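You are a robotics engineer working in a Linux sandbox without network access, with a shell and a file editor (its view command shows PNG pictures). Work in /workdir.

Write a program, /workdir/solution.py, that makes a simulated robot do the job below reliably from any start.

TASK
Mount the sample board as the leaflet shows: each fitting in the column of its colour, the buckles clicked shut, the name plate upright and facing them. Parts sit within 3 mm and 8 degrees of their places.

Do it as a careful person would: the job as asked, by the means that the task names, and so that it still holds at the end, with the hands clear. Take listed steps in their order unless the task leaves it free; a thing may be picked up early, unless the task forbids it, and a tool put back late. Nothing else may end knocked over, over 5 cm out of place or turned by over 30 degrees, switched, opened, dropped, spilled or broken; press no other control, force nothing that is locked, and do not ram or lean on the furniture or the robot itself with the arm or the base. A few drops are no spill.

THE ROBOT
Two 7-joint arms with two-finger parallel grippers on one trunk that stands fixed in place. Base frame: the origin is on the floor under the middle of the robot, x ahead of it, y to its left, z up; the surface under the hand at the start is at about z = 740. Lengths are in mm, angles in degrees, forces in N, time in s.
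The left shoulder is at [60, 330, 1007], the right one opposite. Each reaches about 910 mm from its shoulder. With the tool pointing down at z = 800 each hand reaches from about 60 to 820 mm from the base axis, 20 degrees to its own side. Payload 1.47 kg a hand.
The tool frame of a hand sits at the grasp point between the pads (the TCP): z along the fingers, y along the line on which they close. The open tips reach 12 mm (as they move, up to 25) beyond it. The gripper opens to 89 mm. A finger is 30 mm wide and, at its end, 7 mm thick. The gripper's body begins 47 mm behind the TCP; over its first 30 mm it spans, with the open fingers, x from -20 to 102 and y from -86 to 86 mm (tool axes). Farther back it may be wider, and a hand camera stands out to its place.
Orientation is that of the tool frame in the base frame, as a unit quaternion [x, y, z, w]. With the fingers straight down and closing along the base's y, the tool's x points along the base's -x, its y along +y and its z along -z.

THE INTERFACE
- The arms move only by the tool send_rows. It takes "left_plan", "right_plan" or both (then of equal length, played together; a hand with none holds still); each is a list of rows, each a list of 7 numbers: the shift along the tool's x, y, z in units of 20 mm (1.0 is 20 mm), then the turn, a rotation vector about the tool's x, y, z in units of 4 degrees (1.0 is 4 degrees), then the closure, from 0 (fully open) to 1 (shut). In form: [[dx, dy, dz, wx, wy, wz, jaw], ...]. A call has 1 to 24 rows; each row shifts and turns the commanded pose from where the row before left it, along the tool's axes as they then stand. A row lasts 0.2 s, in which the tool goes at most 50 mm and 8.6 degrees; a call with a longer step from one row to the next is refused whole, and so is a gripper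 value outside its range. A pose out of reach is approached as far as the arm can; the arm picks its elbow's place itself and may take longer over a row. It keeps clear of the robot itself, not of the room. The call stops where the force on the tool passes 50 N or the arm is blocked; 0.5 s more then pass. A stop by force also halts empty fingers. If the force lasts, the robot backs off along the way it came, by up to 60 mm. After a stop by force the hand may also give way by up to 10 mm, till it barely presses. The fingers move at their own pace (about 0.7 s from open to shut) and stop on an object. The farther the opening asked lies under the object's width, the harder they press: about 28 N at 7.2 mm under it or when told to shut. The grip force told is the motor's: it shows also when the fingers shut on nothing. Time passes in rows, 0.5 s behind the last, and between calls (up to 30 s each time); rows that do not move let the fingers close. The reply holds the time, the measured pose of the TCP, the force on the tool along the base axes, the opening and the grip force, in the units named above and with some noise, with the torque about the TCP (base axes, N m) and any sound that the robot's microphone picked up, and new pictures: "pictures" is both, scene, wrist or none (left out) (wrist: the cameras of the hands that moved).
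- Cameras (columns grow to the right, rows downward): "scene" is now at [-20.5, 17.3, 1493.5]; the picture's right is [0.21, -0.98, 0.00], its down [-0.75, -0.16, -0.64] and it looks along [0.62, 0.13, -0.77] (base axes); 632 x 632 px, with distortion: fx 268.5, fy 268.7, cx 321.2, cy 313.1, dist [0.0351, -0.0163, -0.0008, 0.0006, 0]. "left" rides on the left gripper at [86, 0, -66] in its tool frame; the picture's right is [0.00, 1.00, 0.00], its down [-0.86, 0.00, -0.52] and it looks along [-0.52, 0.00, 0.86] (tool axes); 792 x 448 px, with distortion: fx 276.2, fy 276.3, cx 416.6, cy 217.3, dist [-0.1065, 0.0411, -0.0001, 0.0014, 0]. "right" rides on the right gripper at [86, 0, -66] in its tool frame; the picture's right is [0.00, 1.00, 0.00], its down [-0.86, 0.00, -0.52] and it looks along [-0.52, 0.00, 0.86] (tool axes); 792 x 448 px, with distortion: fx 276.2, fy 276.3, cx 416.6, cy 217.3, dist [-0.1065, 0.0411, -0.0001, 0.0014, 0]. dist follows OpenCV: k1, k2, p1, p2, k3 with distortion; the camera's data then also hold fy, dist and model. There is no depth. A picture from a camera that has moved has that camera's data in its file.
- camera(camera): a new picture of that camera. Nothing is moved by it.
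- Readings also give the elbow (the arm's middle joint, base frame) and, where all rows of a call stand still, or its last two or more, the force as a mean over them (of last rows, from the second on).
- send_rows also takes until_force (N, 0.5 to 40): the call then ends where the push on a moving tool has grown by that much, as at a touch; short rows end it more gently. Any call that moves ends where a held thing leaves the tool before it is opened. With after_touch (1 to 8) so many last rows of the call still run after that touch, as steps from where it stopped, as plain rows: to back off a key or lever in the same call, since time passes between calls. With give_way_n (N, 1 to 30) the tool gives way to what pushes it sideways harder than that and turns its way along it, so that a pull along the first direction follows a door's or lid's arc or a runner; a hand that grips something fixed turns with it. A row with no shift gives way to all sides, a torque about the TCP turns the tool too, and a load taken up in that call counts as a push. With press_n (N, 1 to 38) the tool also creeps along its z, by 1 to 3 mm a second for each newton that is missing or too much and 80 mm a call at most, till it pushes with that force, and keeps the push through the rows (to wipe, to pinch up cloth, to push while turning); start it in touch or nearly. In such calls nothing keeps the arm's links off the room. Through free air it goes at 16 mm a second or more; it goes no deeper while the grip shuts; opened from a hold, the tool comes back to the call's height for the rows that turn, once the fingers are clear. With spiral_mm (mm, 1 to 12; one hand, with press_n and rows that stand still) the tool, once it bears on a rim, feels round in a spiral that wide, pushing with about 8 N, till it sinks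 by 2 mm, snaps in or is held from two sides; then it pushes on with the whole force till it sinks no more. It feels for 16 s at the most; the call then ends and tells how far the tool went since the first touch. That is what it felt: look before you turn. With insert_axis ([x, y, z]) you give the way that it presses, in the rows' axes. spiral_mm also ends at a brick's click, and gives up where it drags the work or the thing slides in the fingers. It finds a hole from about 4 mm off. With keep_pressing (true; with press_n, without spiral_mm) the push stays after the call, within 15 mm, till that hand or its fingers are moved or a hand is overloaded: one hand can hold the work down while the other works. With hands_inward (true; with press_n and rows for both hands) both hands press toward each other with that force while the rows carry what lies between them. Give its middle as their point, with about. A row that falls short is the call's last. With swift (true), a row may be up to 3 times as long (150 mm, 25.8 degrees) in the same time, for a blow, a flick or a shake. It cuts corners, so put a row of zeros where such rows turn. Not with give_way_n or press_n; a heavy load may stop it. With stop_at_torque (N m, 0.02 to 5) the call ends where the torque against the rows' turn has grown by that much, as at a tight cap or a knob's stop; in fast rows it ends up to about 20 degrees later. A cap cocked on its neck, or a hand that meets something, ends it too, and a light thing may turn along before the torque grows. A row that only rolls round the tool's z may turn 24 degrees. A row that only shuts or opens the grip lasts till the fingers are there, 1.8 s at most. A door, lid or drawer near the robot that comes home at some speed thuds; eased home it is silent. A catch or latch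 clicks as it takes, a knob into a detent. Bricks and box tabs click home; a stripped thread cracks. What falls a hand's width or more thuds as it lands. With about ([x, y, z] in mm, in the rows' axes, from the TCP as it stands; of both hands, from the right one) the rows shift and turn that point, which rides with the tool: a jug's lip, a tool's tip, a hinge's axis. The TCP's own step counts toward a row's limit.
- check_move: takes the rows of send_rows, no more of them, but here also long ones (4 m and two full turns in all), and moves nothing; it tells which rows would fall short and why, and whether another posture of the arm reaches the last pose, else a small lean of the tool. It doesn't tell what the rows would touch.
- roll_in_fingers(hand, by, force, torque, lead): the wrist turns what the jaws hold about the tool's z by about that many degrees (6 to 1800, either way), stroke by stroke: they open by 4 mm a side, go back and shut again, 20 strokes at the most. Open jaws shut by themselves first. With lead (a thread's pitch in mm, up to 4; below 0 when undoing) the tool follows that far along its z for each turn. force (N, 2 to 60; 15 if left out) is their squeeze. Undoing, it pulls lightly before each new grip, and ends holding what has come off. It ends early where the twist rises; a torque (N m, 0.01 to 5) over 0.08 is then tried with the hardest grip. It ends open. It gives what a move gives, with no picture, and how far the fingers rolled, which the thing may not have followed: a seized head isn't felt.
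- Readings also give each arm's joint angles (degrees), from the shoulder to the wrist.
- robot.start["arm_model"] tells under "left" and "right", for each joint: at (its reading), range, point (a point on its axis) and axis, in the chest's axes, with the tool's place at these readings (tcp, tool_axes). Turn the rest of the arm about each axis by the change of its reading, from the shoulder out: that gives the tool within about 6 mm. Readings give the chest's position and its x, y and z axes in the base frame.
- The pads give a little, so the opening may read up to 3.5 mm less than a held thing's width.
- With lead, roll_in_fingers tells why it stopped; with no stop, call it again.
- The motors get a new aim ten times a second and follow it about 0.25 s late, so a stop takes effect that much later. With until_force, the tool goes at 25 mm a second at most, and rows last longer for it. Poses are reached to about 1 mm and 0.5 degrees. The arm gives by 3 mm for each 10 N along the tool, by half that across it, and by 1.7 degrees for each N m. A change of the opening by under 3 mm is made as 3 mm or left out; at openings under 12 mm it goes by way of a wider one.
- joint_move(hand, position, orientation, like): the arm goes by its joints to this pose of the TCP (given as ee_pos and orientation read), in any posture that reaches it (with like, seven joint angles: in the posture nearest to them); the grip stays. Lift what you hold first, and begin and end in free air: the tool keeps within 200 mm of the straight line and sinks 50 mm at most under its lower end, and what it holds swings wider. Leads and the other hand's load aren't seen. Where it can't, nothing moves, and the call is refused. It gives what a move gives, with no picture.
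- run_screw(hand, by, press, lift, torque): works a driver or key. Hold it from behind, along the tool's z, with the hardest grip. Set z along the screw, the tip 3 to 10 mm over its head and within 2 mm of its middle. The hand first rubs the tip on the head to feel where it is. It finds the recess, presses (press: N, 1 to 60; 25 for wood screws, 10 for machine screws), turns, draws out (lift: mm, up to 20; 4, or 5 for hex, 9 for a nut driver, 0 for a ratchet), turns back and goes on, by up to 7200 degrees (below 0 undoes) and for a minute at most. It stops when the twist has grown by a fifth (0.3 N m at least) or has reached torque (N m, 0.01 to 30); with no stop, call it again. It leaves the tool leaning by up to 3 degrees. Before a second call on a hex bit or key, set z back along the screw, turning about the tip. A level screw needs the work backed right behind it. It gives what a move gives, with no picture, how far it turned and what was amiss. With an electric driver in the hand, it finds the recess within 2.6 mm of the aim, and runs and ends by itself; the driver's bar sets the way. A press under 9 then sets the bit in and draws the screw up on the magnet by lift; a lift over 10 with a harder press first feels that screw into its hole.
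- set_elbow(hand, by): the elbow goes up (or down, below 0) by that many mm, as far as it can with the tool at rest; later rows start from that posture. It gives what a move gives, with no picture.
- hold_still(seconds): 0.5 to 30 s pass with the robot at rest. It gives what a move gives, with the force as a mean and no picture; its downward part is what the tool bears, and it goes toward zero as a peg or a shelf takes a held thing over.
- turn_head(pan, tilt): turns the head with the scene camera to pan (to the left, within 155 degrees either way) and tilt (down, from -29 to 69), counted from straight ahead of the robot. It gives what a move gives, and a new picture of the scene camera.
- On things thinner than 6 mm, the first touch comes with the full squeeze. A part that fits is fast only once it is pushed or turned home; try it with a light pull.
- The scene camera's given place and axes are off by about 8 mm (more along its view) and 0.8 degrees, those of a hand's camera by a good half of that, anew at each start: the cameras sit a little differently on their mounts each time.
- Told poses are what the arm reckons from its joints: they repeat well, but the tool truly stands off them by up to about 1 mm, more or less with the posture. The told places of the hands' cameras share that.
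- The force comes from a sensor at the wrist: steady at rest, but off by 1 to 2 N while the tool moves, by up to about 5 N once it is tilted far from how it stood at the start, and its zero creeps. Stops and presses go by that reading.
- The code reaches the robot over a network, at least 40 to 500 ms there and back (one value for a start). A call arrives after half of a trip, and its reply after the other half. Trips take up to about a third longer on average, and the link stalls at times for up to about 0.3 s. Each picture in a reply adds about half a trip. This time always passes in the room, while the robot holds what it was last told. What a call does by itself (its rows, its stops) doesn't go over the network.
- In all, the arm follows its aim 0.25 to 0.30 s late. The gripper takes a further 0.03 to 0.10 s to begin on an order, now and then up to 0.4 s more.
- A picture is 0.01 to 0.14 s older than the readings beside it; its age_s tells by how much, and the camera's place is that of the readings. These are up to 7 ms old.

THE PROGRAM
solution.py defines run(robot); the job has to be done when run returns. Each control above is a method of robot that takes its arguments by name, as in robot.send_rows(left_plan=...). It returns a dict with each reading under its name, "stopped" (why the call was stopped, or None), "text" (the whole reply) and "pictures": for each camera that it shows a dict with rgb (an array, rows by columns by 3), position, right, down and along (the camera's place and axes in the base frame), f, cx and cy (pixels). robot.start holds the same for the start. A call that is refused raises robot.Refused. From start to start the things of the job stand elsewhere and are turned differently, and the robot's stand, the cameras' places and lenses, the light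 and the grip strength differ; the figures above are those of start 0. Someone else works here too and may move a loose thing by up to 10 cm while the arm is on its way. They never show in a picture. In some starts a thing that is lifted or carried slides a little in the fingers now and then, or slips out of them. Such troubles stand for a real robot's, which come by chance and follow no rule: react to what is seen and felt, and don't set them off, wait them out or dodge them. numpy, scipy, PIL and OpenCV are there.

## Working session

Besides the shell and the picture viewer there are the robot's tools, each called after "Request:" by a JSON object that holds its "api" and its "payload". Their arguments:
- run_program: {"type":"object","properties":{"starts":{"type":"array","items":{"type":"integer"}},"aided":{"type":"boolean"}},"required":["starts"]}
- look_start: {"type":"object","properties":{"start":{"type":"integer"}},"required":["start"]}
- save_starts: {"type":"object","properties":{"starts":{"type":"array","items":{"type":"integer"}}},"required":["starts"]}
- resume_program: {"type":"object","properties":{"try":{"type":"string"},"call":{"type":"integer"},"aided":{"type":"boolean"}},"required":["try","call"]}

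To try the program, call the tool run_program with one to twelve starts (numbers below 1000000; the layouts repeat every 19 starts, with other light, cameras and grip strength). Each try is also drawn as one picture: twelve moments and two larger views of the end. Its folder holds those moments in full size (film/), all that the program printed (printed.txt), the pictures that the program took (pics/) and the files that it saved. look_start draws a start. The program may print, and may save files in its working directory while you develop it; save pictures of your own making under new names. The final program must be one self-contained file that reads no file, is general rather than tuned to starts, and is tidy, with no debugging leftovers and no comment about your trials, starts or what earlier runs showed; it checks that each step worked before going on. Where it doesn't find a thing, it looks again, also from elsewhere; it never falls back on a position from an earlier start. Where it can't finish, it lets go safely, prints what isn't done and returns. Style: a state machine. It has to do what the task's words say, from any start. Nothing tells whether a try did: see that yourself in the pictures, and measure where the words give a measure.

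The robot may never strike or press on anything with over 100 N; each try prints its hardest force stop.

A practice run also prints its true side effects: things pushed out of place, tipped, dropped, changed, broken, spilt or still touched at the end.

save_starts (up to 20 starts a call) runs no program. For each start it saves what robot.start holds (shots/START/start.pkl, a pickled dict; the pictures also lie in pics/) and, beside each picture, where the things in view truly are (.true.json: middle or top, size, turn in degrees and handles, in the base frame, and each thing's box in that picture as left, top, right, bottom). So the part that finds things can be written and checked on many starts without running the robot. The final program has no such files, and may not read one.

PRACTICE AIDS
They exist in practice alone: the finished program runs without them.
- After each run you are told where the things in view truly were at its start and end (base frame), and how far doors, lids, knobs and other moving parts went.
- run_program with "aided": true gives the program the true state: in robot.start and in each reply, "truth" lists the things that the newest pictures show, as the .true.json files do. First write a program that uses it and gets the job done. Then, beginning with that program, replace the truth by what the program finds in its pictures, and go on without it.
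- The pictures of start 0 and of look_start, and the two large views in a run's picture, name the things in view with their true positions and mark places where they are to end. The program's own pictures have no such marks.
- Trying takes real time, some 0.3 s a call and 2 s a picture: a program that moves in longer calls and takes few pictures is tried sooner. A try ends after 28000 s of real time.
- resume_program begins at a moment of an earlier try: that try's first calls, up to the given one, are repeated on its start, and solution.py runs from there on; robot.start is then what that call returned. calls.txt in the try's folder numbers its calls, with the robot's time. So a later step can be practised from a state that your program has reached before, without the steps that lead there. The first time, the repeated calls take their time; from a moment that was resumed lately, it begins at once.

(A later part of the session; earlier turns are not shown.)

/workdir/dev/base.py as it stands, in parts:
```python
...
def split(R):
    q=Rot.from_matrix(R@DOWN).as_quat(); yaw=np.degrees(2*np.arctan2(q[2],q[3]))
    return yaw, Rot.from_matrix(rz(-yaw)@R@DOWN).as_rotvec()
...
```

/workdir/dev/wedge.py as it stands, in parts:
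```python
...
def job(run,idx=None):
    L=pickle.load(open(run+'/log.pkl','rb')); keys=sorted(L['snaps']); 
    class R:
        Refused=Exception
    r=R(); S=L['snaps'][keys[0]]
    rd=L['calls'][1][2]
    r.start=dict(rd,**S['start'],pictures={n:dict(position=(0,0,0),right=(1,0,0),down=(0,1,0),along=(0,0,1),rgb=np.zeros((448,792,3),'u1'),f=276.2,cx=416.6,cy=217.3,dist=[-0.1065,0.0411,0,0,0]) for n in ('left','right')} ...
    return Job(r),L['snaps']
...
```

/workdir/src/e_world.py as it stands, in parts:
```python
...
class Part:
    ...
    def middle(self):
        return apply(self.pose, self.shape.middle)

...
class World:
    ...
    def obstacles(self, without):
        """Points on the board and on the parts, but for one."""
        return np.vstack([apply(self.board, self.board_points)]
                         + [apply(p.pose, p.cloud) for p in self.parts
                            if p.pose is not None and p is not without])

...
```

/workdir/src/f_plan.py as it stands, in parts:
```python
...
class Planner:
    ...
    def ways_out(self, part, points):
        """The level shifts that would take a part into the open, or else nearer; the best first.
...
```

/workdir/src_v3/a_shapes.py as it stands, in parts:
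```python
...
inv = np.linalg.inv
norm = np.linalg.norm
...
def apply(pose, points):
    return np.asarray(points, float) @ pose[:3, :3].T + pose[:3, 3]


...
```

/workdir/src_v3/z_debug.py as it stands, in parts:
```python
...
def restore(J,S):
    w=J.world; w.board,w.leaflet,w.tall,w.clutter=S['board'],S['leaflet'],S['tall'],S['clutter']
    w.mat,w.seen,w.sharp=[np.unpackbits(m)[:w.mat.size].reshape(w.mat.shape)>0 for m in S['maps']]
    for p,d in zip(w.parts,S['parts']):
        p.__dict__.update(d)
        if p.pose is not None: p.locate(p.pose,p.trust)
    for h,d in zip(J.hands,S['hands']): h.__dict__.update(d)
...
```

```bash
cd /workdir && cat src/e_world.py
```

```text
# ---------------------------------------------------------------- what is known of the table

LEAFLET_HALF_WIDTH, LEAFLET_HEIGHT, LEAFLET_LEAN, LEAFLET_EDGE_Z = 215.0, 270.0, 0.52, 2.0
LEAFLET_FOOT = slab(rectangle(0, 100, -LEAFLET_HALF_WIDTH, LEAFLET_HALF_WIDTH), -1, 0)  # its lowest part
LEAFLET_SLOPE = frame(pitch=-np.degrees(np.arctan2(1, LEAFLET_LEAN)))
ROUND = ('barrel lock', 'cord end')
SOCKETED = ('name plate', 'barrel lock')
LOOKS_LOWER = {'barrel lock': 1.0, 'cord end': 0.2, 'name plate': 0.3}  # for their rounded edges
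BARELY_KNOWN = 0.2  # of the way that a part faces
CELL = 5.0
CELLS = np.dstack(np.meshgrid(np.arange(100, 1150, CELL), np.arange(-950, 950, CELL), [TABLE_Z],
                              indexing='ij')).reshape(210, 380, 3)


class Grip:
    """A way to hold a part: the tool's pose in the part's frame."""

    def __init__(self, yaw, pitch, centre, width, tip_height, cost, rolls, doubt=2.0):
        turn = frame(yaw=yaw, pitch=pitch) @ DOWN
        low_side = np.sign(-turn[2, 0])
        tip = tip_depth(width - 1)
        over_centre = turn[:3, :3] @ (low_side * min(15, abs(pitch) / 2), 0, tip)
        lowest = turn[:3, :3] @ (low_side * 15, 0, tip)
        self.pose = shifted(turn, (centre[0] - over_centre[0], centre[1] - over_centre[1],
                                   tip_height - lowest[2]))
        self.width, self.pitch, self.cost = width, pitch, cost
        self.rolls, self.doubt = rolls, doubt
        self.key = (round(yaw / 15) % 24, pitch)
        self.tips = np.array([(x, y * width / 2, tip) for x in (-15, 15) for y in (-1, 1)])

    def fits(self, opening):
        """Whether the fingers hold the part at this opening."""
        return -2.5 - self.doubt < opening - self.width < self.doubt

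    def settled(self, held):
        """A part's pose in the tool frame once the pads have centred and squared it."""
        planned = inv(self.pose)
        if not self.rolls:
            turn = to_twist(inv(held) @ planned)[5]
            held = held @ frame(yaw=turn)
        return shifted(held, (0, planned[1, 3] - held[1, 3], 0))


def grips_for(kind, shape):
    depth, width, _ = shape.high - shape.low
    along, across = (90, 270), (0, 180)
    every = range(0, 360, 15)
    ways = {'name plate': [(along, (0, y), depth, 14, abs(y) / 5) for y in (0, -20, 20)],
            'barrel lock': [((yaw,), (0, 0), 16, 10, 3 * abs(np.sin(np.radians(yaw)))) for yaw in every],
            'cord end': [(every, (0, 0), 15.7, 1.8, 0)],
            'strap ring': [(across, (-4, 0), width, 1.5, 0), (along, (0, 0), depth, 1.5, 1)],
            'strap slider': [(across, (0, 0), width, 1.5, 1), (along, (0, 0), depth, 1.5, 0)],
            'buckle housing': [(across, (-3, 0), width, 2, 0), (along, (0, 0), depth, 2, 2)],
            'buckle prong': [(across, (-25.5, 0), width - 2, 2, 0)]}[kind]
    grips = [Grip(yaw, pitch, centre, size, tip, cost + 1.5 * abs(pitch), kind in ROUND)
             for yaws, centre, size, tip, cost in ways for yaw in yaws
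             for pitch in (0, -10, 10, -20, 20, -32, 32, -45, 45)]
    return [grip for grip in grips if apply(grip.pose, BODY_CORNERS)[:, 2].min() > 8]


def tumbles_for(kind):
    """The ways in which a part that has fallen may lie, roughly."""
    if kind in ROUND:
        return [frame(pitch=180), frame()] + [frame(yaw=yaw, pitch=pitch) for pitch in (45, 90, 135)
                                              for yaw in range(0, 360, 20)]
    yaws = range(0, 180, 10) if kind == 'name plate' else range(0, 360, 15)
    return [frame(yaw=yaw, pitch=pitch, roll=roll) for yaw in yaws
            for pitch, roll in ((0, 0), (90, 0), (-90, 0), (0, 90), (40, 0), (-40, 0), (0, 40), (0, -40))]


def surface_points(outline, heights, spacing=4.0):
    """Points on and within the convex hull of an outline, at each of the heights."""
    hull = cv2.convexHull(np.float32(outline))
    corners = hull[:, 0].astype(float)
    points = [row[:2] for row in edge_samples(corners, 0, 1, 0, spacing)] + list(corners)
    (x0, y0), (x1, y1) = corners.min(0), corners.max(0)
    points += [(x, y) for x in np.arange(x0 + 3, x1, 6) for y in np.arange(y0 + 3, y1, 6)
               if cv2.pointPolygonTest(hull, (float(x), float(y)), False) > 0]
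    return np.array([(*point, z) for point in points for z in heights])


class Part:
    def __init__(self, kind, colour):
        self.kind, self.colour = kind, colour
        self.name = kind if kind == 'name plate' else f'{colour} {kind}'
        self.shape = SHAPES[kind](COLUMNS[colour][0])
        self.place = place_on_board(kind, colour)
        self.grips = grips_for(kind, self.shape)
        self.cloud = surface_points(self.shape.points[:, :2], (self.shape.high[2], 1))
        self.turns = {'cord end': range(0, 360, 15), 'barrel lock': (0, 180),
                      'strap slider': (0, 180)}.get(kind, (0,))
        self.yaws = {'cord end': (0,), 'barrel lock': range(0, 180, 30), 'name plate': range(0, 180, 10),
                     'strap slider': range(0, 180, 12)}.get(kind, range(0, 360, 12))
        self.pose = self.last_seen = None
        self.trust = self.facing = self.top = 0.0
        self.mounted = self.clicked = False
        self.misses = 0  # close looks that didn't find it; in harsh light a poorer match has to do

    def locate(self, pose, trust):
        self.pose, self.trust = pose, trust
        self.last_seen, self.top = self.middle, self.outline[:, 2].max()

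    def lose(self):
        self.pose, self.trust, self.facing = None, 0.0, 0.0

    @property
    def front_known(self):
        return self.facing >= BARELY_KNOWN or self.kind not in SOCKETED

    @property
    def middle(self):
        return apply(self.pose, self.shape.middle)

    @property
    def outline(self):
        return apply(self.pose, self.shape.points)


def colour_share(view, part, pose, things=()):
    """How much of the part's top shows in its colour, or None if it is not all in view. What lies
    behind the things doesn't count. Where glare hides much of the top, the walls count too."""
    points = apply(pose, part.shape.points)
    if not view.shows(points):
        return None
    box = box_around(view, points, 2)
    free = unscreened(view, things, apply(pose, part.shape.middle), box)
    top, wall = np.moveaxis(paint(view, part.shape, pose, box, 1)[..., :2], 2, 0) * free > 0.5
    coloured, glare = (crop(view.classes[name], box) for name in (part.colour, 'glare'))
    telling = coloured | ~glare
    if (top & telling).sum() < 0.7 * top.sum():
        top = (top | wall) & telling
    return coloured[top].mean() if top.any() else None


def ripple(view, pose, side, z):
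    """How unevenly bright a band along one face of the plate is."""
    y, z = np.meshgrid(np.arange(-44, 44.1, 0.5), z + np.arange(-3, 3.1, 0.5))
    pixels = view.project(apply(pose, np.dstack([np.full_like(y, 5 * side), y, z])))
    light = cv2.remap(view.rgb[..., :2].sum(2), pixels.astype(np.float32), None, cv2.INTER_LINEAR)
    light = gaussian_filter1d(light.mean(0) + 1, 1.5)
    return 1.5 * np.median(np.abs(light / gaussian_filter1d(light, 8) - 1))


def read_plate(view, pose):
    """The plate's pose with its lettering high up at -x, and whether the view shows enough for that."""
    side = np.sign(apply(inv(pose), view.pose[:3, 3])[0])
    face = apply(pose, [(5 * side, y, z) for y, z in rectangle(-44, 44, 8, 24)])
    area = abs(cv2.contourArea(np.float32(view.project(face))))
    if area < 700 or not view.shows(face):
        return pose, 0.0
    high, low = (ripple(view, pose, side, z) for z in (LETTERING_Z, PLATE_HEIGHT - LETTERING_Z))
    note('ripple', high, low, area)
    if 0.025 < max(high, low) < 0.06:
        return pose, 0.0
    if low > max(0.06, 2 * high):
        pose = pose @ frame(z=PLATE_HEIGHT, roll=180)
    return (pose @ frame(yaw=180) if (max(high, low) > 0.04) == (side > 0) else pose), 1.0


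def read_lock(view, pose):
    """The lock's pose with its cross hole along x, and how plainly the view shows that."""
    sight = view.pose[:3, 3] - apply(pose, (0, 0, LOCK_HOLE_Z))
    toward = np.degrees(np.arctan2(sight[1], sight[0]))
    upright = frame(*pose[:3, 3], toward)
    angles = np.arange(-66, 66.1, 1.5)
    a, z = np.meshgrid(np.radians(angles), LOCK_HOLE_Z + np.array([-6, -5, -1, 0, 1, 4, 4.5]))
    skin = apply(upright, np.dstack([8 * np.cos(a), 8 * np.sin(a), z]))
    slant = norm(sight[:2]) / norm(sight)
    plain = slant * resolution(view, pose[:3, 3])
    if slant < 0.35 or plain < 0.4:
        return pose, 0.0
    light = cv2.remap(view.rgb.max(2), view.project(skin).astype(np.float32), None, cv2.INTER_LINEAR)
    dark = gaussian_filter1d(1 - light[2:5].mean(0) / (light[[0, 1, 5, 6]].mean(0) + 1), 4)
    peak = np.argmax(dark)
    if dark[peak] < 0.15:
        return frame(*pose[:3, 3], toward + 90), 0.05 * plain
    weight = np.maximum(dark - dark[peak] / 2, 0) * (np.abs(angles - angles[peak]) < 35)
    aside = np.average(angles, weights=weight)
    return frame(*pose[:3, 3], toward + aside), min(plain, 0.6) * (1.0 if abs(aside) < 40 else 0.3)


def fit_leaflet(views, leaflet):
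    """The leaflet's pose, moved so that its lower edge lies where the views show the mat to end."""
    x, y = np.meshgrid(np.arange(-20, 20.1, 0.5), np.linspace(-0.9, 0.9, 41) * LEAFLET_HALF_WIDTH)
    strip, ends = apply(leaflet, np.dstack([x, y, np.full_like(x, LEAFLET_EDGE_Z)])), []
    for view in views:
        mat = view.lookup(view.classes['mat'], strip, False)
        plain = view.lookup(~view.hand_mask(8), strip, False).all(1) & (resolution(view, strip[:, 0]) > 0.6)
        plain &= mat[:, :8].all(1) & ~mat[:, -8:].any(1)
        ends += zip(x[0, mat.sum(1)[plain]], y[plain, 0])
    if len(ends) < 60:
        return leaflet
    x, y = np.transpose(ends)
    offset, yaw = least_squares(lambda line: line[0] - np.radians(line[1]) * y - x, (0, 0), loss='soft_l1').x
    return leaflet @ frame(offset - LEAFLET_EDGE_Z * LEAFLET_LEAN, yaw=yaw)


class World:
    """The board, the parts and whatever else stands on the table."""

    def __init__(self):
        self.board = None
        self.parts = [Part('name plate', 'orange')]
        self.parts += [Part(kind, colour) for kind in list(SHAPES)[1:] for colour in COLUMNS]
        self.held = None
        self.mat = np.zeros(CELLS.shape[:2], bool)
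        self.seen = np.zeros(CELLS.shape[:2], bool)
        self.sharp = np.zeros(CELLS.shape[:2], bool)
        self.leaflet = None
        self.tall = self.clutter = np.zeros((0, 3))
        self.board_points = np.vstack(
            [surface_points(outline, (height,)) for outline, _, height in holder_outlines()]
            + [surface_points(BOARD_OUTLINE, (0,))])

    @property
    def tall_things(self):
        return np.vstack([self.tall, self.clutter])

    def on_board(self, point, margin=0.0):
        return np.all(np.abs(apply(inv(self.board), point)[..., :2]) < BOARD_HALF + margin, -1)

    def level(self, point):
        return TABLE_Z + BOARD_THICKNESS * self.on_board(point)

    def target(self, part):
        return self.board @ part.place

    def housing_of(self, plug):
        return next(p for p in self.parts if (p.kind, p.colour) == ('buckle housing', plug.colour))

    def askew(self, part):
        """Whether a part lies other than upright on the table or the board."""
        return part.pose[2, 2] < 0.99 or abs(part.pose[2, 3] - self.level(part.middle)) > 2.5

    def misplacement(self, part):
        """How far (mm, degrees) a part is from its place."""
        if part.pose is None or self.askew(part):
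            return np.inf, np.inf
        miss = inv(self.target(part)) @ part.pose
        turn = min(abs(wrap(heading(miss) - turn)) for turn in part.turns)
        return norm(miss[:3, 3]), turn * (part.kind != 'cord end')

    def in_place(self, part, slack=1.0):
        shift, turn = self.misplacement(part)
        return shift < 2.5 * slack and turn < 4.0 * slack

    def carry_height(self, hanging=35.0):
        """How high the TCP has to be to pass over all parts, with so much hanging under it."""
        top = max(part.top for part in self.parts if part is not self.held)
        return max(CARRY_Z, max(top, TABLE_Z + BOARD_THICKNESS + PLATE_HEIGHT) + hanging + 15)

    def cover_of_parts(self, view, parts, grow):
        return view.cover([p.outline for p in parts if p.pose is not None], grow)

    def scenery(self, without=None):
        """The board, the leaflet and the known parts but for one, as (shape, pose, colour)."""
        things = [(shape, self.board, colour) for shape, colour in BOARD_PIECES]
        if self.leaflet is not None:
            things.append((LEAFLET_FOOT, self.leaflet @ LEAFLET_SLOPE, 'print'))
        known = [p for p in self.parts if p.pose is not None and p is not without]
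        return things + [(p.shape, p.pose, p.colour) for p in sorted(known, key=lambda p: p.middle[2])]

    def backdrop(self, part, pose):
        """The known things (shape, pose) round a part in this pose."""
        middle, reach = apply(pose, part.shape.middle), norm(part.shape.high - part.shape.middle) + 25

        def near(shape, at):
            local = apply(inv(at), middle)
            return norm(local - np.clip(local, shape.low, shape.high)) < reach

        return [(shape, at) for shape, at, _ in self.scenery(part) if near(shape, at)]

    def markings(self, view):
        """The mask of all on the board that is not its plain field."""
        return (grown(drawn(view, self.scenery()[:len(BOARD_PIECES)], COLUMNS), 3)
                | self.cover_of_parts(view, [p for p in self.parts if p.mounted], 4))

    def map_table(self, view):
        free = ~view.hand_mask(8)
        shown = view.lookup(free, CELLS, False) & (resolution(view, CELLS) > 0.3)
        shown &= (CELLS - view.pose[:3, 3]) @ view.pose[:3, 2] > 0.5 * norm(CELLS - view.pose[:3, 3], axis=-1)
        self.mat |= shown & view.lookup(opened(view.classes['mat'], 3), CELLS, False)
        self.seen |= shown
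        self.sharp |= shown & (resolution(view, CELLS) > 0.75)

    def table_top(self):
        """The mask of the table's cells."""
        _, labels, stats, _ = cv2.connectedComponentsWithStats(opened(self.mat, 5).astype(np.uint8))
        top = np.zeros(self.mat.shape, np.uint8)
        if len(stats) > 1:
            biggest = (labels == 1 + np.argmax(stats[1:, 4])).astype(np.uint8)
            cv2.fillConvexPoly(top, cv2.convexHull(cv2.findNonZero(biggest)), 1)
        return top > 0

    def on_table(self, point):
        cell = np.clip(np.rint((point - CELLS[0, 0])[:2] / CELL), 0, np.array(self.mat.shape) - 1)
        return self.table_top()[tuple(cell.astype(int))]

    def find_leaflet(self, views):
        """Finds the leaflet's lower edge: a straight end of the mat, with mat on both sides."""
        state = np.where(self.mat, -1.0, 1.0) * self.seen * ~self.on_board(CELLS, 3)
        half = int(LEAFLET_HALF_WIDTH / CELL)
        kernel = np.zeros((9, 2 * half + 13), np.float32)
        kernel[:4, 6:-6], kernel[5:, 6:-6] = -1, 1
        kernel[5:, :5] = kernel[5:, -5:] = -4
        best = (0.0, None)
        for yaw in np.arange(-40, 40.1, 1.0):
            x, y = np.meshgrid(np.arange(100, 450, CELL), np.arange(-600, 600, CELL), indexing='ij')
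            axes = self.board @ frame(yaw=yaw)
            spots = apply(axes, np.dstack([x, y, 0 * x]))
            cells = ((spots[..., 1::-1] - CELLS[0, 0, 1::-1]) / CELL).astype(np.float32)
            fit = cv2.filter2D(cv2.remap(state.astype(np.float32), cells, None, cv2.INTER_LINEAR), -1,
                               kernel / np.abs(kernel).sum(), borderType=cv2.BORDER_CONSTANT)
            index = np.unravel_index(np.argmax(fit), fit.shape)
            if fit[index] > best[0]:
                best = (fit[index], frame(*spots[index][:2], TABLE_Z, heading(axes)))
        if best[0] > 0.5:
            self.leaflet = fit_leaflet(views, best[1])
            y, z = np.meshgrid(np.linspace(-1, 1, 55) * LEAFLET_HALF_WIDTH,
                               np.arange(0, LEAFLET_HEIGHT + 1, 9))
            front = np.c_[z.ravel() * LEAFLET_LEAN, y.ravel(), z.ravel()]
            ends = front[np.abs(front[:, 1]) == LEAFLET_HALF_WIDTH]
            back = ends * (-1, 1, 1) + (2 * LEAFLET_HEIGHT * LEAFLET_LEAN, 0, 0)
            self.tall = apply(self.leaflet, np.vstack([front, back]))

    def find_clutter(self):
        """Marks what else stands on the table, and the walls that may stand around it."""
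        top = self.table_top()
        odd = ~grown(~top, 2) & self.seen & ~self.mat & ~self.on_board(CELLS, 15)
        for part in self.parts:
            if part.pose is not None:
                odd &= norm(CELLS[..., :2] - part.middle[:2], axis=-1) > norm(part.shape.high[:2]) + 10
        if self.leaflet is not None:
            local = apply(inv(self.leaflet), CELLS)
            odd &= (local[..., 0] < -10) | (np.abs(local[..., 1]) > LEAFLET_HALF_WIDTH + 60)
        odd = opened(odd, 7)
        sides = CELLS[..., 0] > CELLS[top][:, 0].min() + 50
        outside, inside = grown(top, 9) & ~grown(top, 8), grown(~top, 6) & ~grown(~top, 5)
        self.clutter = np.vstack([CELLS[odd | outside & sides][::3] + (0, 0, 100)]
                                 + [CELLS[inside & sides][::3] + (0, 0, z) for z in (250, 350)])

    def obstacles(self, without):
        """Points on the board and on the parts, but for one."""
        return np.vstack([apply(self.board, self.board_points)]
                         + [apply(p.pose, p.cloud) for p in self.parts
                            if p.pose is not None and p is not without])

    def refine(self, view, part, pose, rounds=4):
        """Fits an upright part that lies about at pose; returns the pose and the fit's score."""
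        freedoms = ON_A_LEVEL[:2] if part.kind in ROUND else ON_A_LEVEL
        sag, shape = LOOKS_LOWER.get(part.kind, 0.6), part.shape
        if part.kind in SOCKETED and norm((pose - self.target(part))[:3, 3]) < 4:
            shape = shape.above(HOLDER_HEIGHT[part.kind] + sag)
        backdrop = self.backdrop(part, pose)
        pose, score = fit_shape([view], shape, raised(pose, -sag), freedoms, backdrop, rounds)
        return raised(pose, sag), score

    def sight_board(self, view, hidden):
        """The board's pose as this view has it, or None. Follows the board if it has slid."""
        hidden = hidden | view.hand_mask(6) | self.cover_of_parts(view, self.parts, 4)
        tight, loose = ((6, 4, 2.5, 1.5), (1.0, 0.15)), ((10, 7, 4, 2.5, 1.5), (3.0, 0.4))
        fits = [fit_board(view, self.board, hidden, *limits) for limits in (tight, loose)]
        if max(share for _, share in fits) < 0.55:
            yaws = heading(self.board) + np.arange(-20, 21, 2)
            rough, _ = spot_board(view, self.board[2, 3], self.board[:2, 3], 110, yaws, 0.7)
            fits.append(fit_board(view, rough, hidden, *loose))
        board, share = max(fits, key=lambda fit: fit[1])
        note('board', difference(board, self.board), share)
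        if share < 0.4:
            return None
        level = frame(*board[:2, 3], self.board[2, 3], heading(board))
        slid = difference(level, self.board)
        if norm(slid[:2]) > 1.8 or abs(slid[5]) > 0.4:
            for part in self.parts:
                if part.pose is not None and self.on_board(part.middle):
                    part.locate(level @ inv(self.board) @ part.pose, part.trust)
            self.board = level
        return board

    def lined_up(self, view):
        """The view, with its camera moved so that the board shows where it is known to be."""
        board = self.sight_board(view, False)
        if board is not None:
            view.pose = self.board @ inv(board) @ view.pose
        return view

    def record(self, view, part, pose, trust):
        """Notes where a part lies, and which way it faces as far as that shows."""
        before = pose if part.pose is None else part.pose
        turned = abs(wrap(2 * (heading(pose) - heading(before)))) > 10 and part.kind == 'name plate'
        if turned or part.pose is None or norm(before[:3, 3] - pose[:3, 3]) > 4:
            part.facing = 0.0
        if part.kind == 'name plate':
            read, plain = read_plate(view, pose)
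            pose = read if plain else turned_like(pose, before)
            part.facing = max(part.facing, plain)
        elif part.kind == 'barrel lock':
            read, plain = read_lock(view, pose)
            turn = wrap(heading(turned_like(read, before)) - heading(before))
            if abs(turn) < 15:
                part.facing = np.hypot(part.facing, plain)
                weight = plain ** 2 / (part.facing ** 2 + 1e-9)
            else:
                weight, part.facing = plain >= part.facing, max(part.facing, plain)
            pose = frame(*pose[:3, 3], heading(before) + weight * turn)
        part.locate(pose, trust)

    def track(self, view, part):
        """Looks for a part where it was; true if it is there."""
        pose, score = self.refine(view, part, part.pose, 6)
        share = colour_share(view, part, pose, self.backdrop(part, pose))
        note('track', part.name, difference(pose, part.pose), score, share)
        wanted = max(0.5, 0.85 - 0.1 * part.misses)
        if self.on_board(pose[:3, 3]):
            wanted = 0.5 if part.colour == 'white' else 0.3
        if score < wanted or (share or 0) < 0.5 or norm(difference(pose, part.pose)[:3]) > 6:
            return False
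        self.record(view, part, pose, resolution(view, pose[:3, 3]))
        return True

    def revisit(self, view, part):
        """Takes in a view that is aimed at one part."""
        if view.shows(part.outline):
            if not self.track(view, part):
                part.misses += 1
                part.lose()
            self.observe(view, None if part.pose is None else part)

    def sits(self, views, part):
        """Takes a part to be on its holder if two of the views show it there."""
        part.locate(self.target(part), 0.0)
        views = [view for view in views if view.shows(part.outline)]
        if sum(self.track(view, part) and self.misplacement(part)[0] < 2 for view in views) < 2:
            part.lose()
        return part.pose is not None

    def strays(self, view, part):
        """The places at which a view shows a part's colour though nothing known is there."""
        known = grown(drawn(view, self.scenery(part), [part.colour]), 3) | view.hand_mask(6)
        known |= view.cover([self.tall] * (self.leaflet is not None))
        mask = opened(view.classes[part.colour] & ~known, 3)
        count, labels = cv2.connectedComponents(grown(mask, 4).astype(np.uint8))
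        spots = []
        for index in range(1, count):
            pixels = np.argwhere(mask & (labels == index))[:, ::-1]
            spot = view.at_height(pixels.mean(0), TABLE_Z + 8)[0]
            spot = view.at_height(pixels.mean(0), self.level(spot) + 8)[0]
            sharpness = resolution(view, spot)
            if sharpness > 0.55 and 20 < len(pixels) / sharpness ** 2 < 6000 and self.on_table(spot):
                spots.append(spot)
        return spots

    def pin_down(self, views, part, spot):
        """The score and the pose of the part's best fit, in any posture, to what is near spot."""
        weights = [evidence(view, part.colour, self.scenery(part), spot) for view in views]
        guesses = guess_poses(views, weights, part.shape, tumbles_for(part.kind), spot, self.level(spot))
        fits, tried = [], []
        for _, pose in guesses:
            points = apply(pose, part.shape.points)
            gaps = (norm(points[:, None] - other, axis=-1).min(1).mean() for other in tried)
            if len(fits) < 4 and all(gap > 1 for gap in gaps):
                tried.append(points)
                pose, score = fit_shape(views, part.shape, pose, np.eye(6), self.backdrop(part, pose), 7)
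                backing = support(views, weights, part.shape, pose)
                fits.append((score * (backing > 20), backing, pose))
        most = max(backing for _, backing, _ in fits)
        score, _, pose = max(fits, key=lambda fit: fit[0] + 0.1 * fit[1] / (abs(most) + 1))
        note('pinned', part.name, spot, score, most, pose)
        return score, pose

    def accept(self, views, part, pose):
        """Notes a pose that was fitted in any posture."""
        part.lose()
        if pose[2, 2] < 0 and part.kind not in ROUND:
            pose = pose @ frame(z=part.shape.high[2], roll=180)
        middle = apply(pose, part.shape.middle)
        level = self.level(middle)
        if pose[2, 2] > np.cos(np.radians(15 if part.kind in ROUND else 4)) and abs(pose[2, 3] - level) < 2.5:
            pose = frame(*middle[:2], level, heading(pose)) @ frame(*-part.shape.middle[:2])
        part.locate(pose, 2.0)
        for view in views:
            if not self.askew(part):
                self.record(view, part, part.pose, 2.0)
            elif part.kind == 'name plate':
                part.locate(read_plate(view, part.pose)[0], 2.0)
        for view in views:
            self.observe(view, part)

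    def observe(self, view, sure=None):
        """Brings the loose parts' poses up to date from a view, but for the one that is sure."""
        fixed = [p for p in self.parts if p.pose is not None and (p is sure or self.askew(p))]
        loose = [p for p in self.parts if not p.mounted and p is not self.held and p not in fixed]
        for part in loose:
            if part.pose is not None and resolution(view, part.middle) > 0.6:
                share = colour_share(view, part, part.pose)
                if share is not None and share < 0.1 and not self.hidden(view, part):
                    part.lose()
        ignore = self.markings(view) | self.cover_of_parts(view, fixed, 3)
        for blob in find_blobs(view, ignore):
            spot = view.at_height(blob.centre, TABLE_Z + 12)[0]
            parts = [p for p in loose if p.colour == blob.colour]
            if parts and resolution(view, spot) > 0.55:
                self.explain(blob, parts, spot)

    def hidden(self, view, part):
        """Whether the leaflet or the plate may stand between the camera and a part."""
        bodies = [self.tall] if len(self.tall) else []
        bodies += [p.outline for p in self.parts[:1] if p.pose is not None and p is not part]
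        return view.lookup(view.cover(bodies, 2), [part.middle], False)[0]

    def explain(self, blob, parts, spot):
        view = blob.view
        sharpness = resolution(view, spot)
        here = [p for p in parts if p.pose is not None
                and norm(view.project(p.middle) - blob.centre) < 10 * sharpness]
        for part in here:
            if part.trust > 0.9 * sharpness and blob.match(part.shape, part.pose, 2)[0] > 0.93:
                return self.record(view, part, part.pose, part.trust)
        trials = identify(blob, [(p.shape, np.eye(4), p.yaws) for p in parts], self.level(spot))
        scores = []
        for i in np.argsort([-score for score, _ in trials])[:2]:
            score, pose = trials[i]
            if score > 0.7 and score > max(trial[0] for trial in trials) - 0.06:
                pose, _ = self.refine(view, parts[i], pose, 3)
                scores.append((blob.match(parts[i].shape, pose, 1)[0], parts[i], pose))
        scores.sort(key=lambda entry: -entry[0])
        if not scores or scores[0][0] < 0.88:
            return None
        score, part, pose = scores[0]
        lead = score - scores[1][0] if len(scores) > 1 else 0.06
        trust = sharpness * np.clip(lead / 0.03, 0.3, 1) * np.clip((score - 0.86) / 0.08, 0.3, 1)
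        if trust > max([p.trust for p in here if p is not part] + [0.8 * part.trust]):
            for other in here:
                if other is not part:
                    other.lose()
            self.record(view, part, pose, trust)
        return None


def clearance(tool, opening, points, load=None):
    """The least distance from the gripper and its load (points in the tool frame) to those
    points that are higher than its tips."""
    points = points[norm(points[:, :2] - tool[:2, 3], axis=1) < 330]
    tips = apply(tool, [(x, 0, tip_depth(opening)) for x in (-15, 15)])[:, 2].min()
    local = apply(inv(tool), points[points[:, 2] > tips - 0.5])
    local = local[(np.abs(local[:, 0] - 25) < 120) & (np.abs(local[:, 1]) < 120)]
    if not len(local):
        return 30.0
    boxes = finger_boxes(opening) + BODY_BOXES
    if load is not None:
        boxes.append(np.c_[load.min(0), load.max(0)].ravel())
    boxes = np.array(boxes)[:, None]
    gaps = np.maximum(np.maximum(boxes[..., ::2] - local, local - boxes[..., 1::2]), 0)
    return min(30.0, np.sqrt((gaps ** 2).sum(-1).min()))
```

```bash
cd /workdir && ls runs/050_start725/pics | wc -l; ls runs/050_start725/pics | sort -n | tail -30 | tr '\n' ' '; cat > dev/t725.py <<'EOF'
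import sys; sys.argv=['x']
exec(open('/workdir/dev/wedge.py').read().split("def resting")[0])
J,snaps=job('/workdir/runs/050_start725')
keys=sorted(snaps); P(keys[-30:])
w=J.world
for k in keys[-25:]:
    restore(J,snaps[k])
    part=next(p for p in w.parts if not p.mounted)
    if part.pose is None: continue
    pts=w.obstacles(part)
    P(k,part.name,part.middle.round(1),'in leaflet frame',apply(inv(w.leaflet),part.middle).round(1),'ways',[s.round() for s in J.planner.ways_out(part,pts)[:4]], [round(float(norm(part.middle-h.shoulder))) for h in J.hands])
    P('  near', [(p.name,(p.middle-part.middle).round()) for p in w.parts if p is not part and p.pose is not None and norm(p.middle-part.middle)<90], 'board', apply(inv(w.board),part.middle).round())
EOF
python dev/t725.py
```

```text
212
531_right.json 531_right.png 533_right.json 533_right.png 537_right.json 537_right.png 542_right.json 542_right.png 544_right.json 544_right.png 548_right.json 548_right.png 552_right.json 552_right.png 554_right.json 554_right.png 559_right.json 559_right.png 563_right.json 563_right.png 565_right.json 565_right.png 569_right.json 569_right.png 573_right.json 573_right.png 575_right.json 575_right.png 580_right.json 580_right.png [151, 164, 172, 193, 205, 215, 241, 252, 262, 275, 285, 300, 308, 341, 354, 367, 375, 396, 407, 415, 433, 445, 455, 463, 475, 485, 495, 505, 515, 525]
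215 white barrel lock [ 677.1 -135.8  755. ] in leaflet frame [ -38.  -161.1   15. ] ways [array([  5., -26.,   0.]), array([ 13., -23.,   0.]), array([ -5., -26.,   0.]), array([ 20., -17.,   0.])] [813, 695]
  near [] board [ 140. -156.   -1.]
241 purple barrel lock [ 636.5 -448.7  755. ] in leaflet frame [ -55.3 -476.2   15. ] ways [array([-24.,   9.,   0.]), array([-26.,   0.,   0.]), array([-20.,  17.,   0.]), array([-24.,  -9.,   0.])] [1001, 641]
  near [('orange buckle prong', array([11., 72., -9.]))] board [  99. -469.   -1.]
262 purple barrel lock [693.8 -89.6 747.8] in leaflet frame [ -24.8 -113.9    7.8] ways [] [803, 727]
  near [('white barrel lock', array([-65.,  37.,  23.]))] board [ 157. -110.   -8.]
285 purple barrel lock [ 653.7 -184.3  747.7] in leaflet frame [ -57.7 -211.3    7.7] ways [array([-20., -17.,   0.]), array([-24.,  -9.,   0.]), array([-26.,   0.,   0.]), array([-13., -23.,   0.])] [827, 665]
  near [('purple buckle housing', array([-79.,  -5.,  -2.]))] board [ 116. -205.   -8.]
308 purple barrel lock [ 581.2 -260.2  755. ] in leaflet frame [-124.5 -292.3   15. ] ways [array([-26.,   0.,   0.]), array([-24.,  -9.,   0.]), array([-24.,   9.,   0.]), array([-20., -17.,   0.])] [827, 584]
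  near [('purple buckle housing', array([-7., 71., -9.]))] board [  44. -280.   -1.]
341 orange barrel lock [ 382.7 -488.6  755. ] in leaflet frame [-305.6 -534.7   15. ] ways [array([-24.,   9.,   0.]), array([-20.,  17.,   0.]), array([-13.,  23.,   0.]), array([-24.,  -9.,   0.])] [915, 440]
  near [] board [-155. -508.   -1.]
354 orange barrel lock [ 504.8 -169.8  755. ] in leaflet frame [-207.4 -207.7   15. ] ways [array([-20., -17.,   0.]), array([-24.,  -9.,   0.]), array([-13., -23.,   0.]), array([ -5., -26.,   0.])] [715, 537]
  near [('purple buckle housing', array([ 70., -19.,  -9.]))] board [ -32. -190.   -1.]
375 orange barrel lock [ 537.7 -152.3  755. ] in leaflet frame [-175.8 -187.9   15. ] ways [array([-20., -17.,   0.]), array([-13., -23.,   0.]), array([-24.,  -9.,   0.]), array([ -5., -26.,   0.])] [724, 570]
  near [('purple buckle housing', array([ 38., -37.,  -9.]))] board [   0. -172.   -1.]
396 white cord end [717.1 341.  749.5] in leaflet frame [-33.4 317.3   9.5] ways [array([-26.,   0.,   0.]), array([-24.,  -9.,   0.]), array([-24.,   9.,   0.]), array([-20., -17.,   0.])] [706, 974]
  near [('purple strap ring', array([-5., 68., -5.]))] board [181. 321.  -7.]
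415 white cord end [383.9  71.8 749.5] in leaflet frame [-345.7   24.3    9.5] ways [array([-24.,  -9.,   0.]), array([-20., -17.,   0.]), array([-13., -23.,   0.]), array([ -5., -26.,   0.])] [488, 578]
  near [('white strap ring', array([-25.,  41.,  -5.]))] board [-153.   52.   -7.]
433 purple cord end [374.8 -87.  749.5] in leaflet frame [-343.1 -134.8    9.5] ways [array([-20., -17.,   0.]), array([-13., -23.,   0.]), array([-20.,  17.,   0.]), array([-13.,  23.,   0.])] [582, 475]
  near [] board [-162. -107.   -7.]
455 purple cord end [ 701.6 -118.3  747.4] in leaflet frame [ -14.9 -141.8    7.4] ways [array([-13., -23.,   0.]), array([-13.,  23.,   0.]), array([-5., 26.,  0.]), array([-20., -17.,   0.])] [825, 725]
  near [('white cord end', array([-72.,  22.,  18.]))] board [ 164. -139.   -9.]
525 purple cord end [ 715.3 -108.9  747.4] in leaflet frame [  -1.9 -131.4    7.4] ways [array([-26.,   0.,   0.]), array([-24.,   9.,   0.]), array([-24.,  -9.,   0.]), array([-20.,  17.,   0.])] [830, 740]
  near [('white cord end', array([-85.,  12.,  18.]))] board [ 178. -129.   -9.]
```

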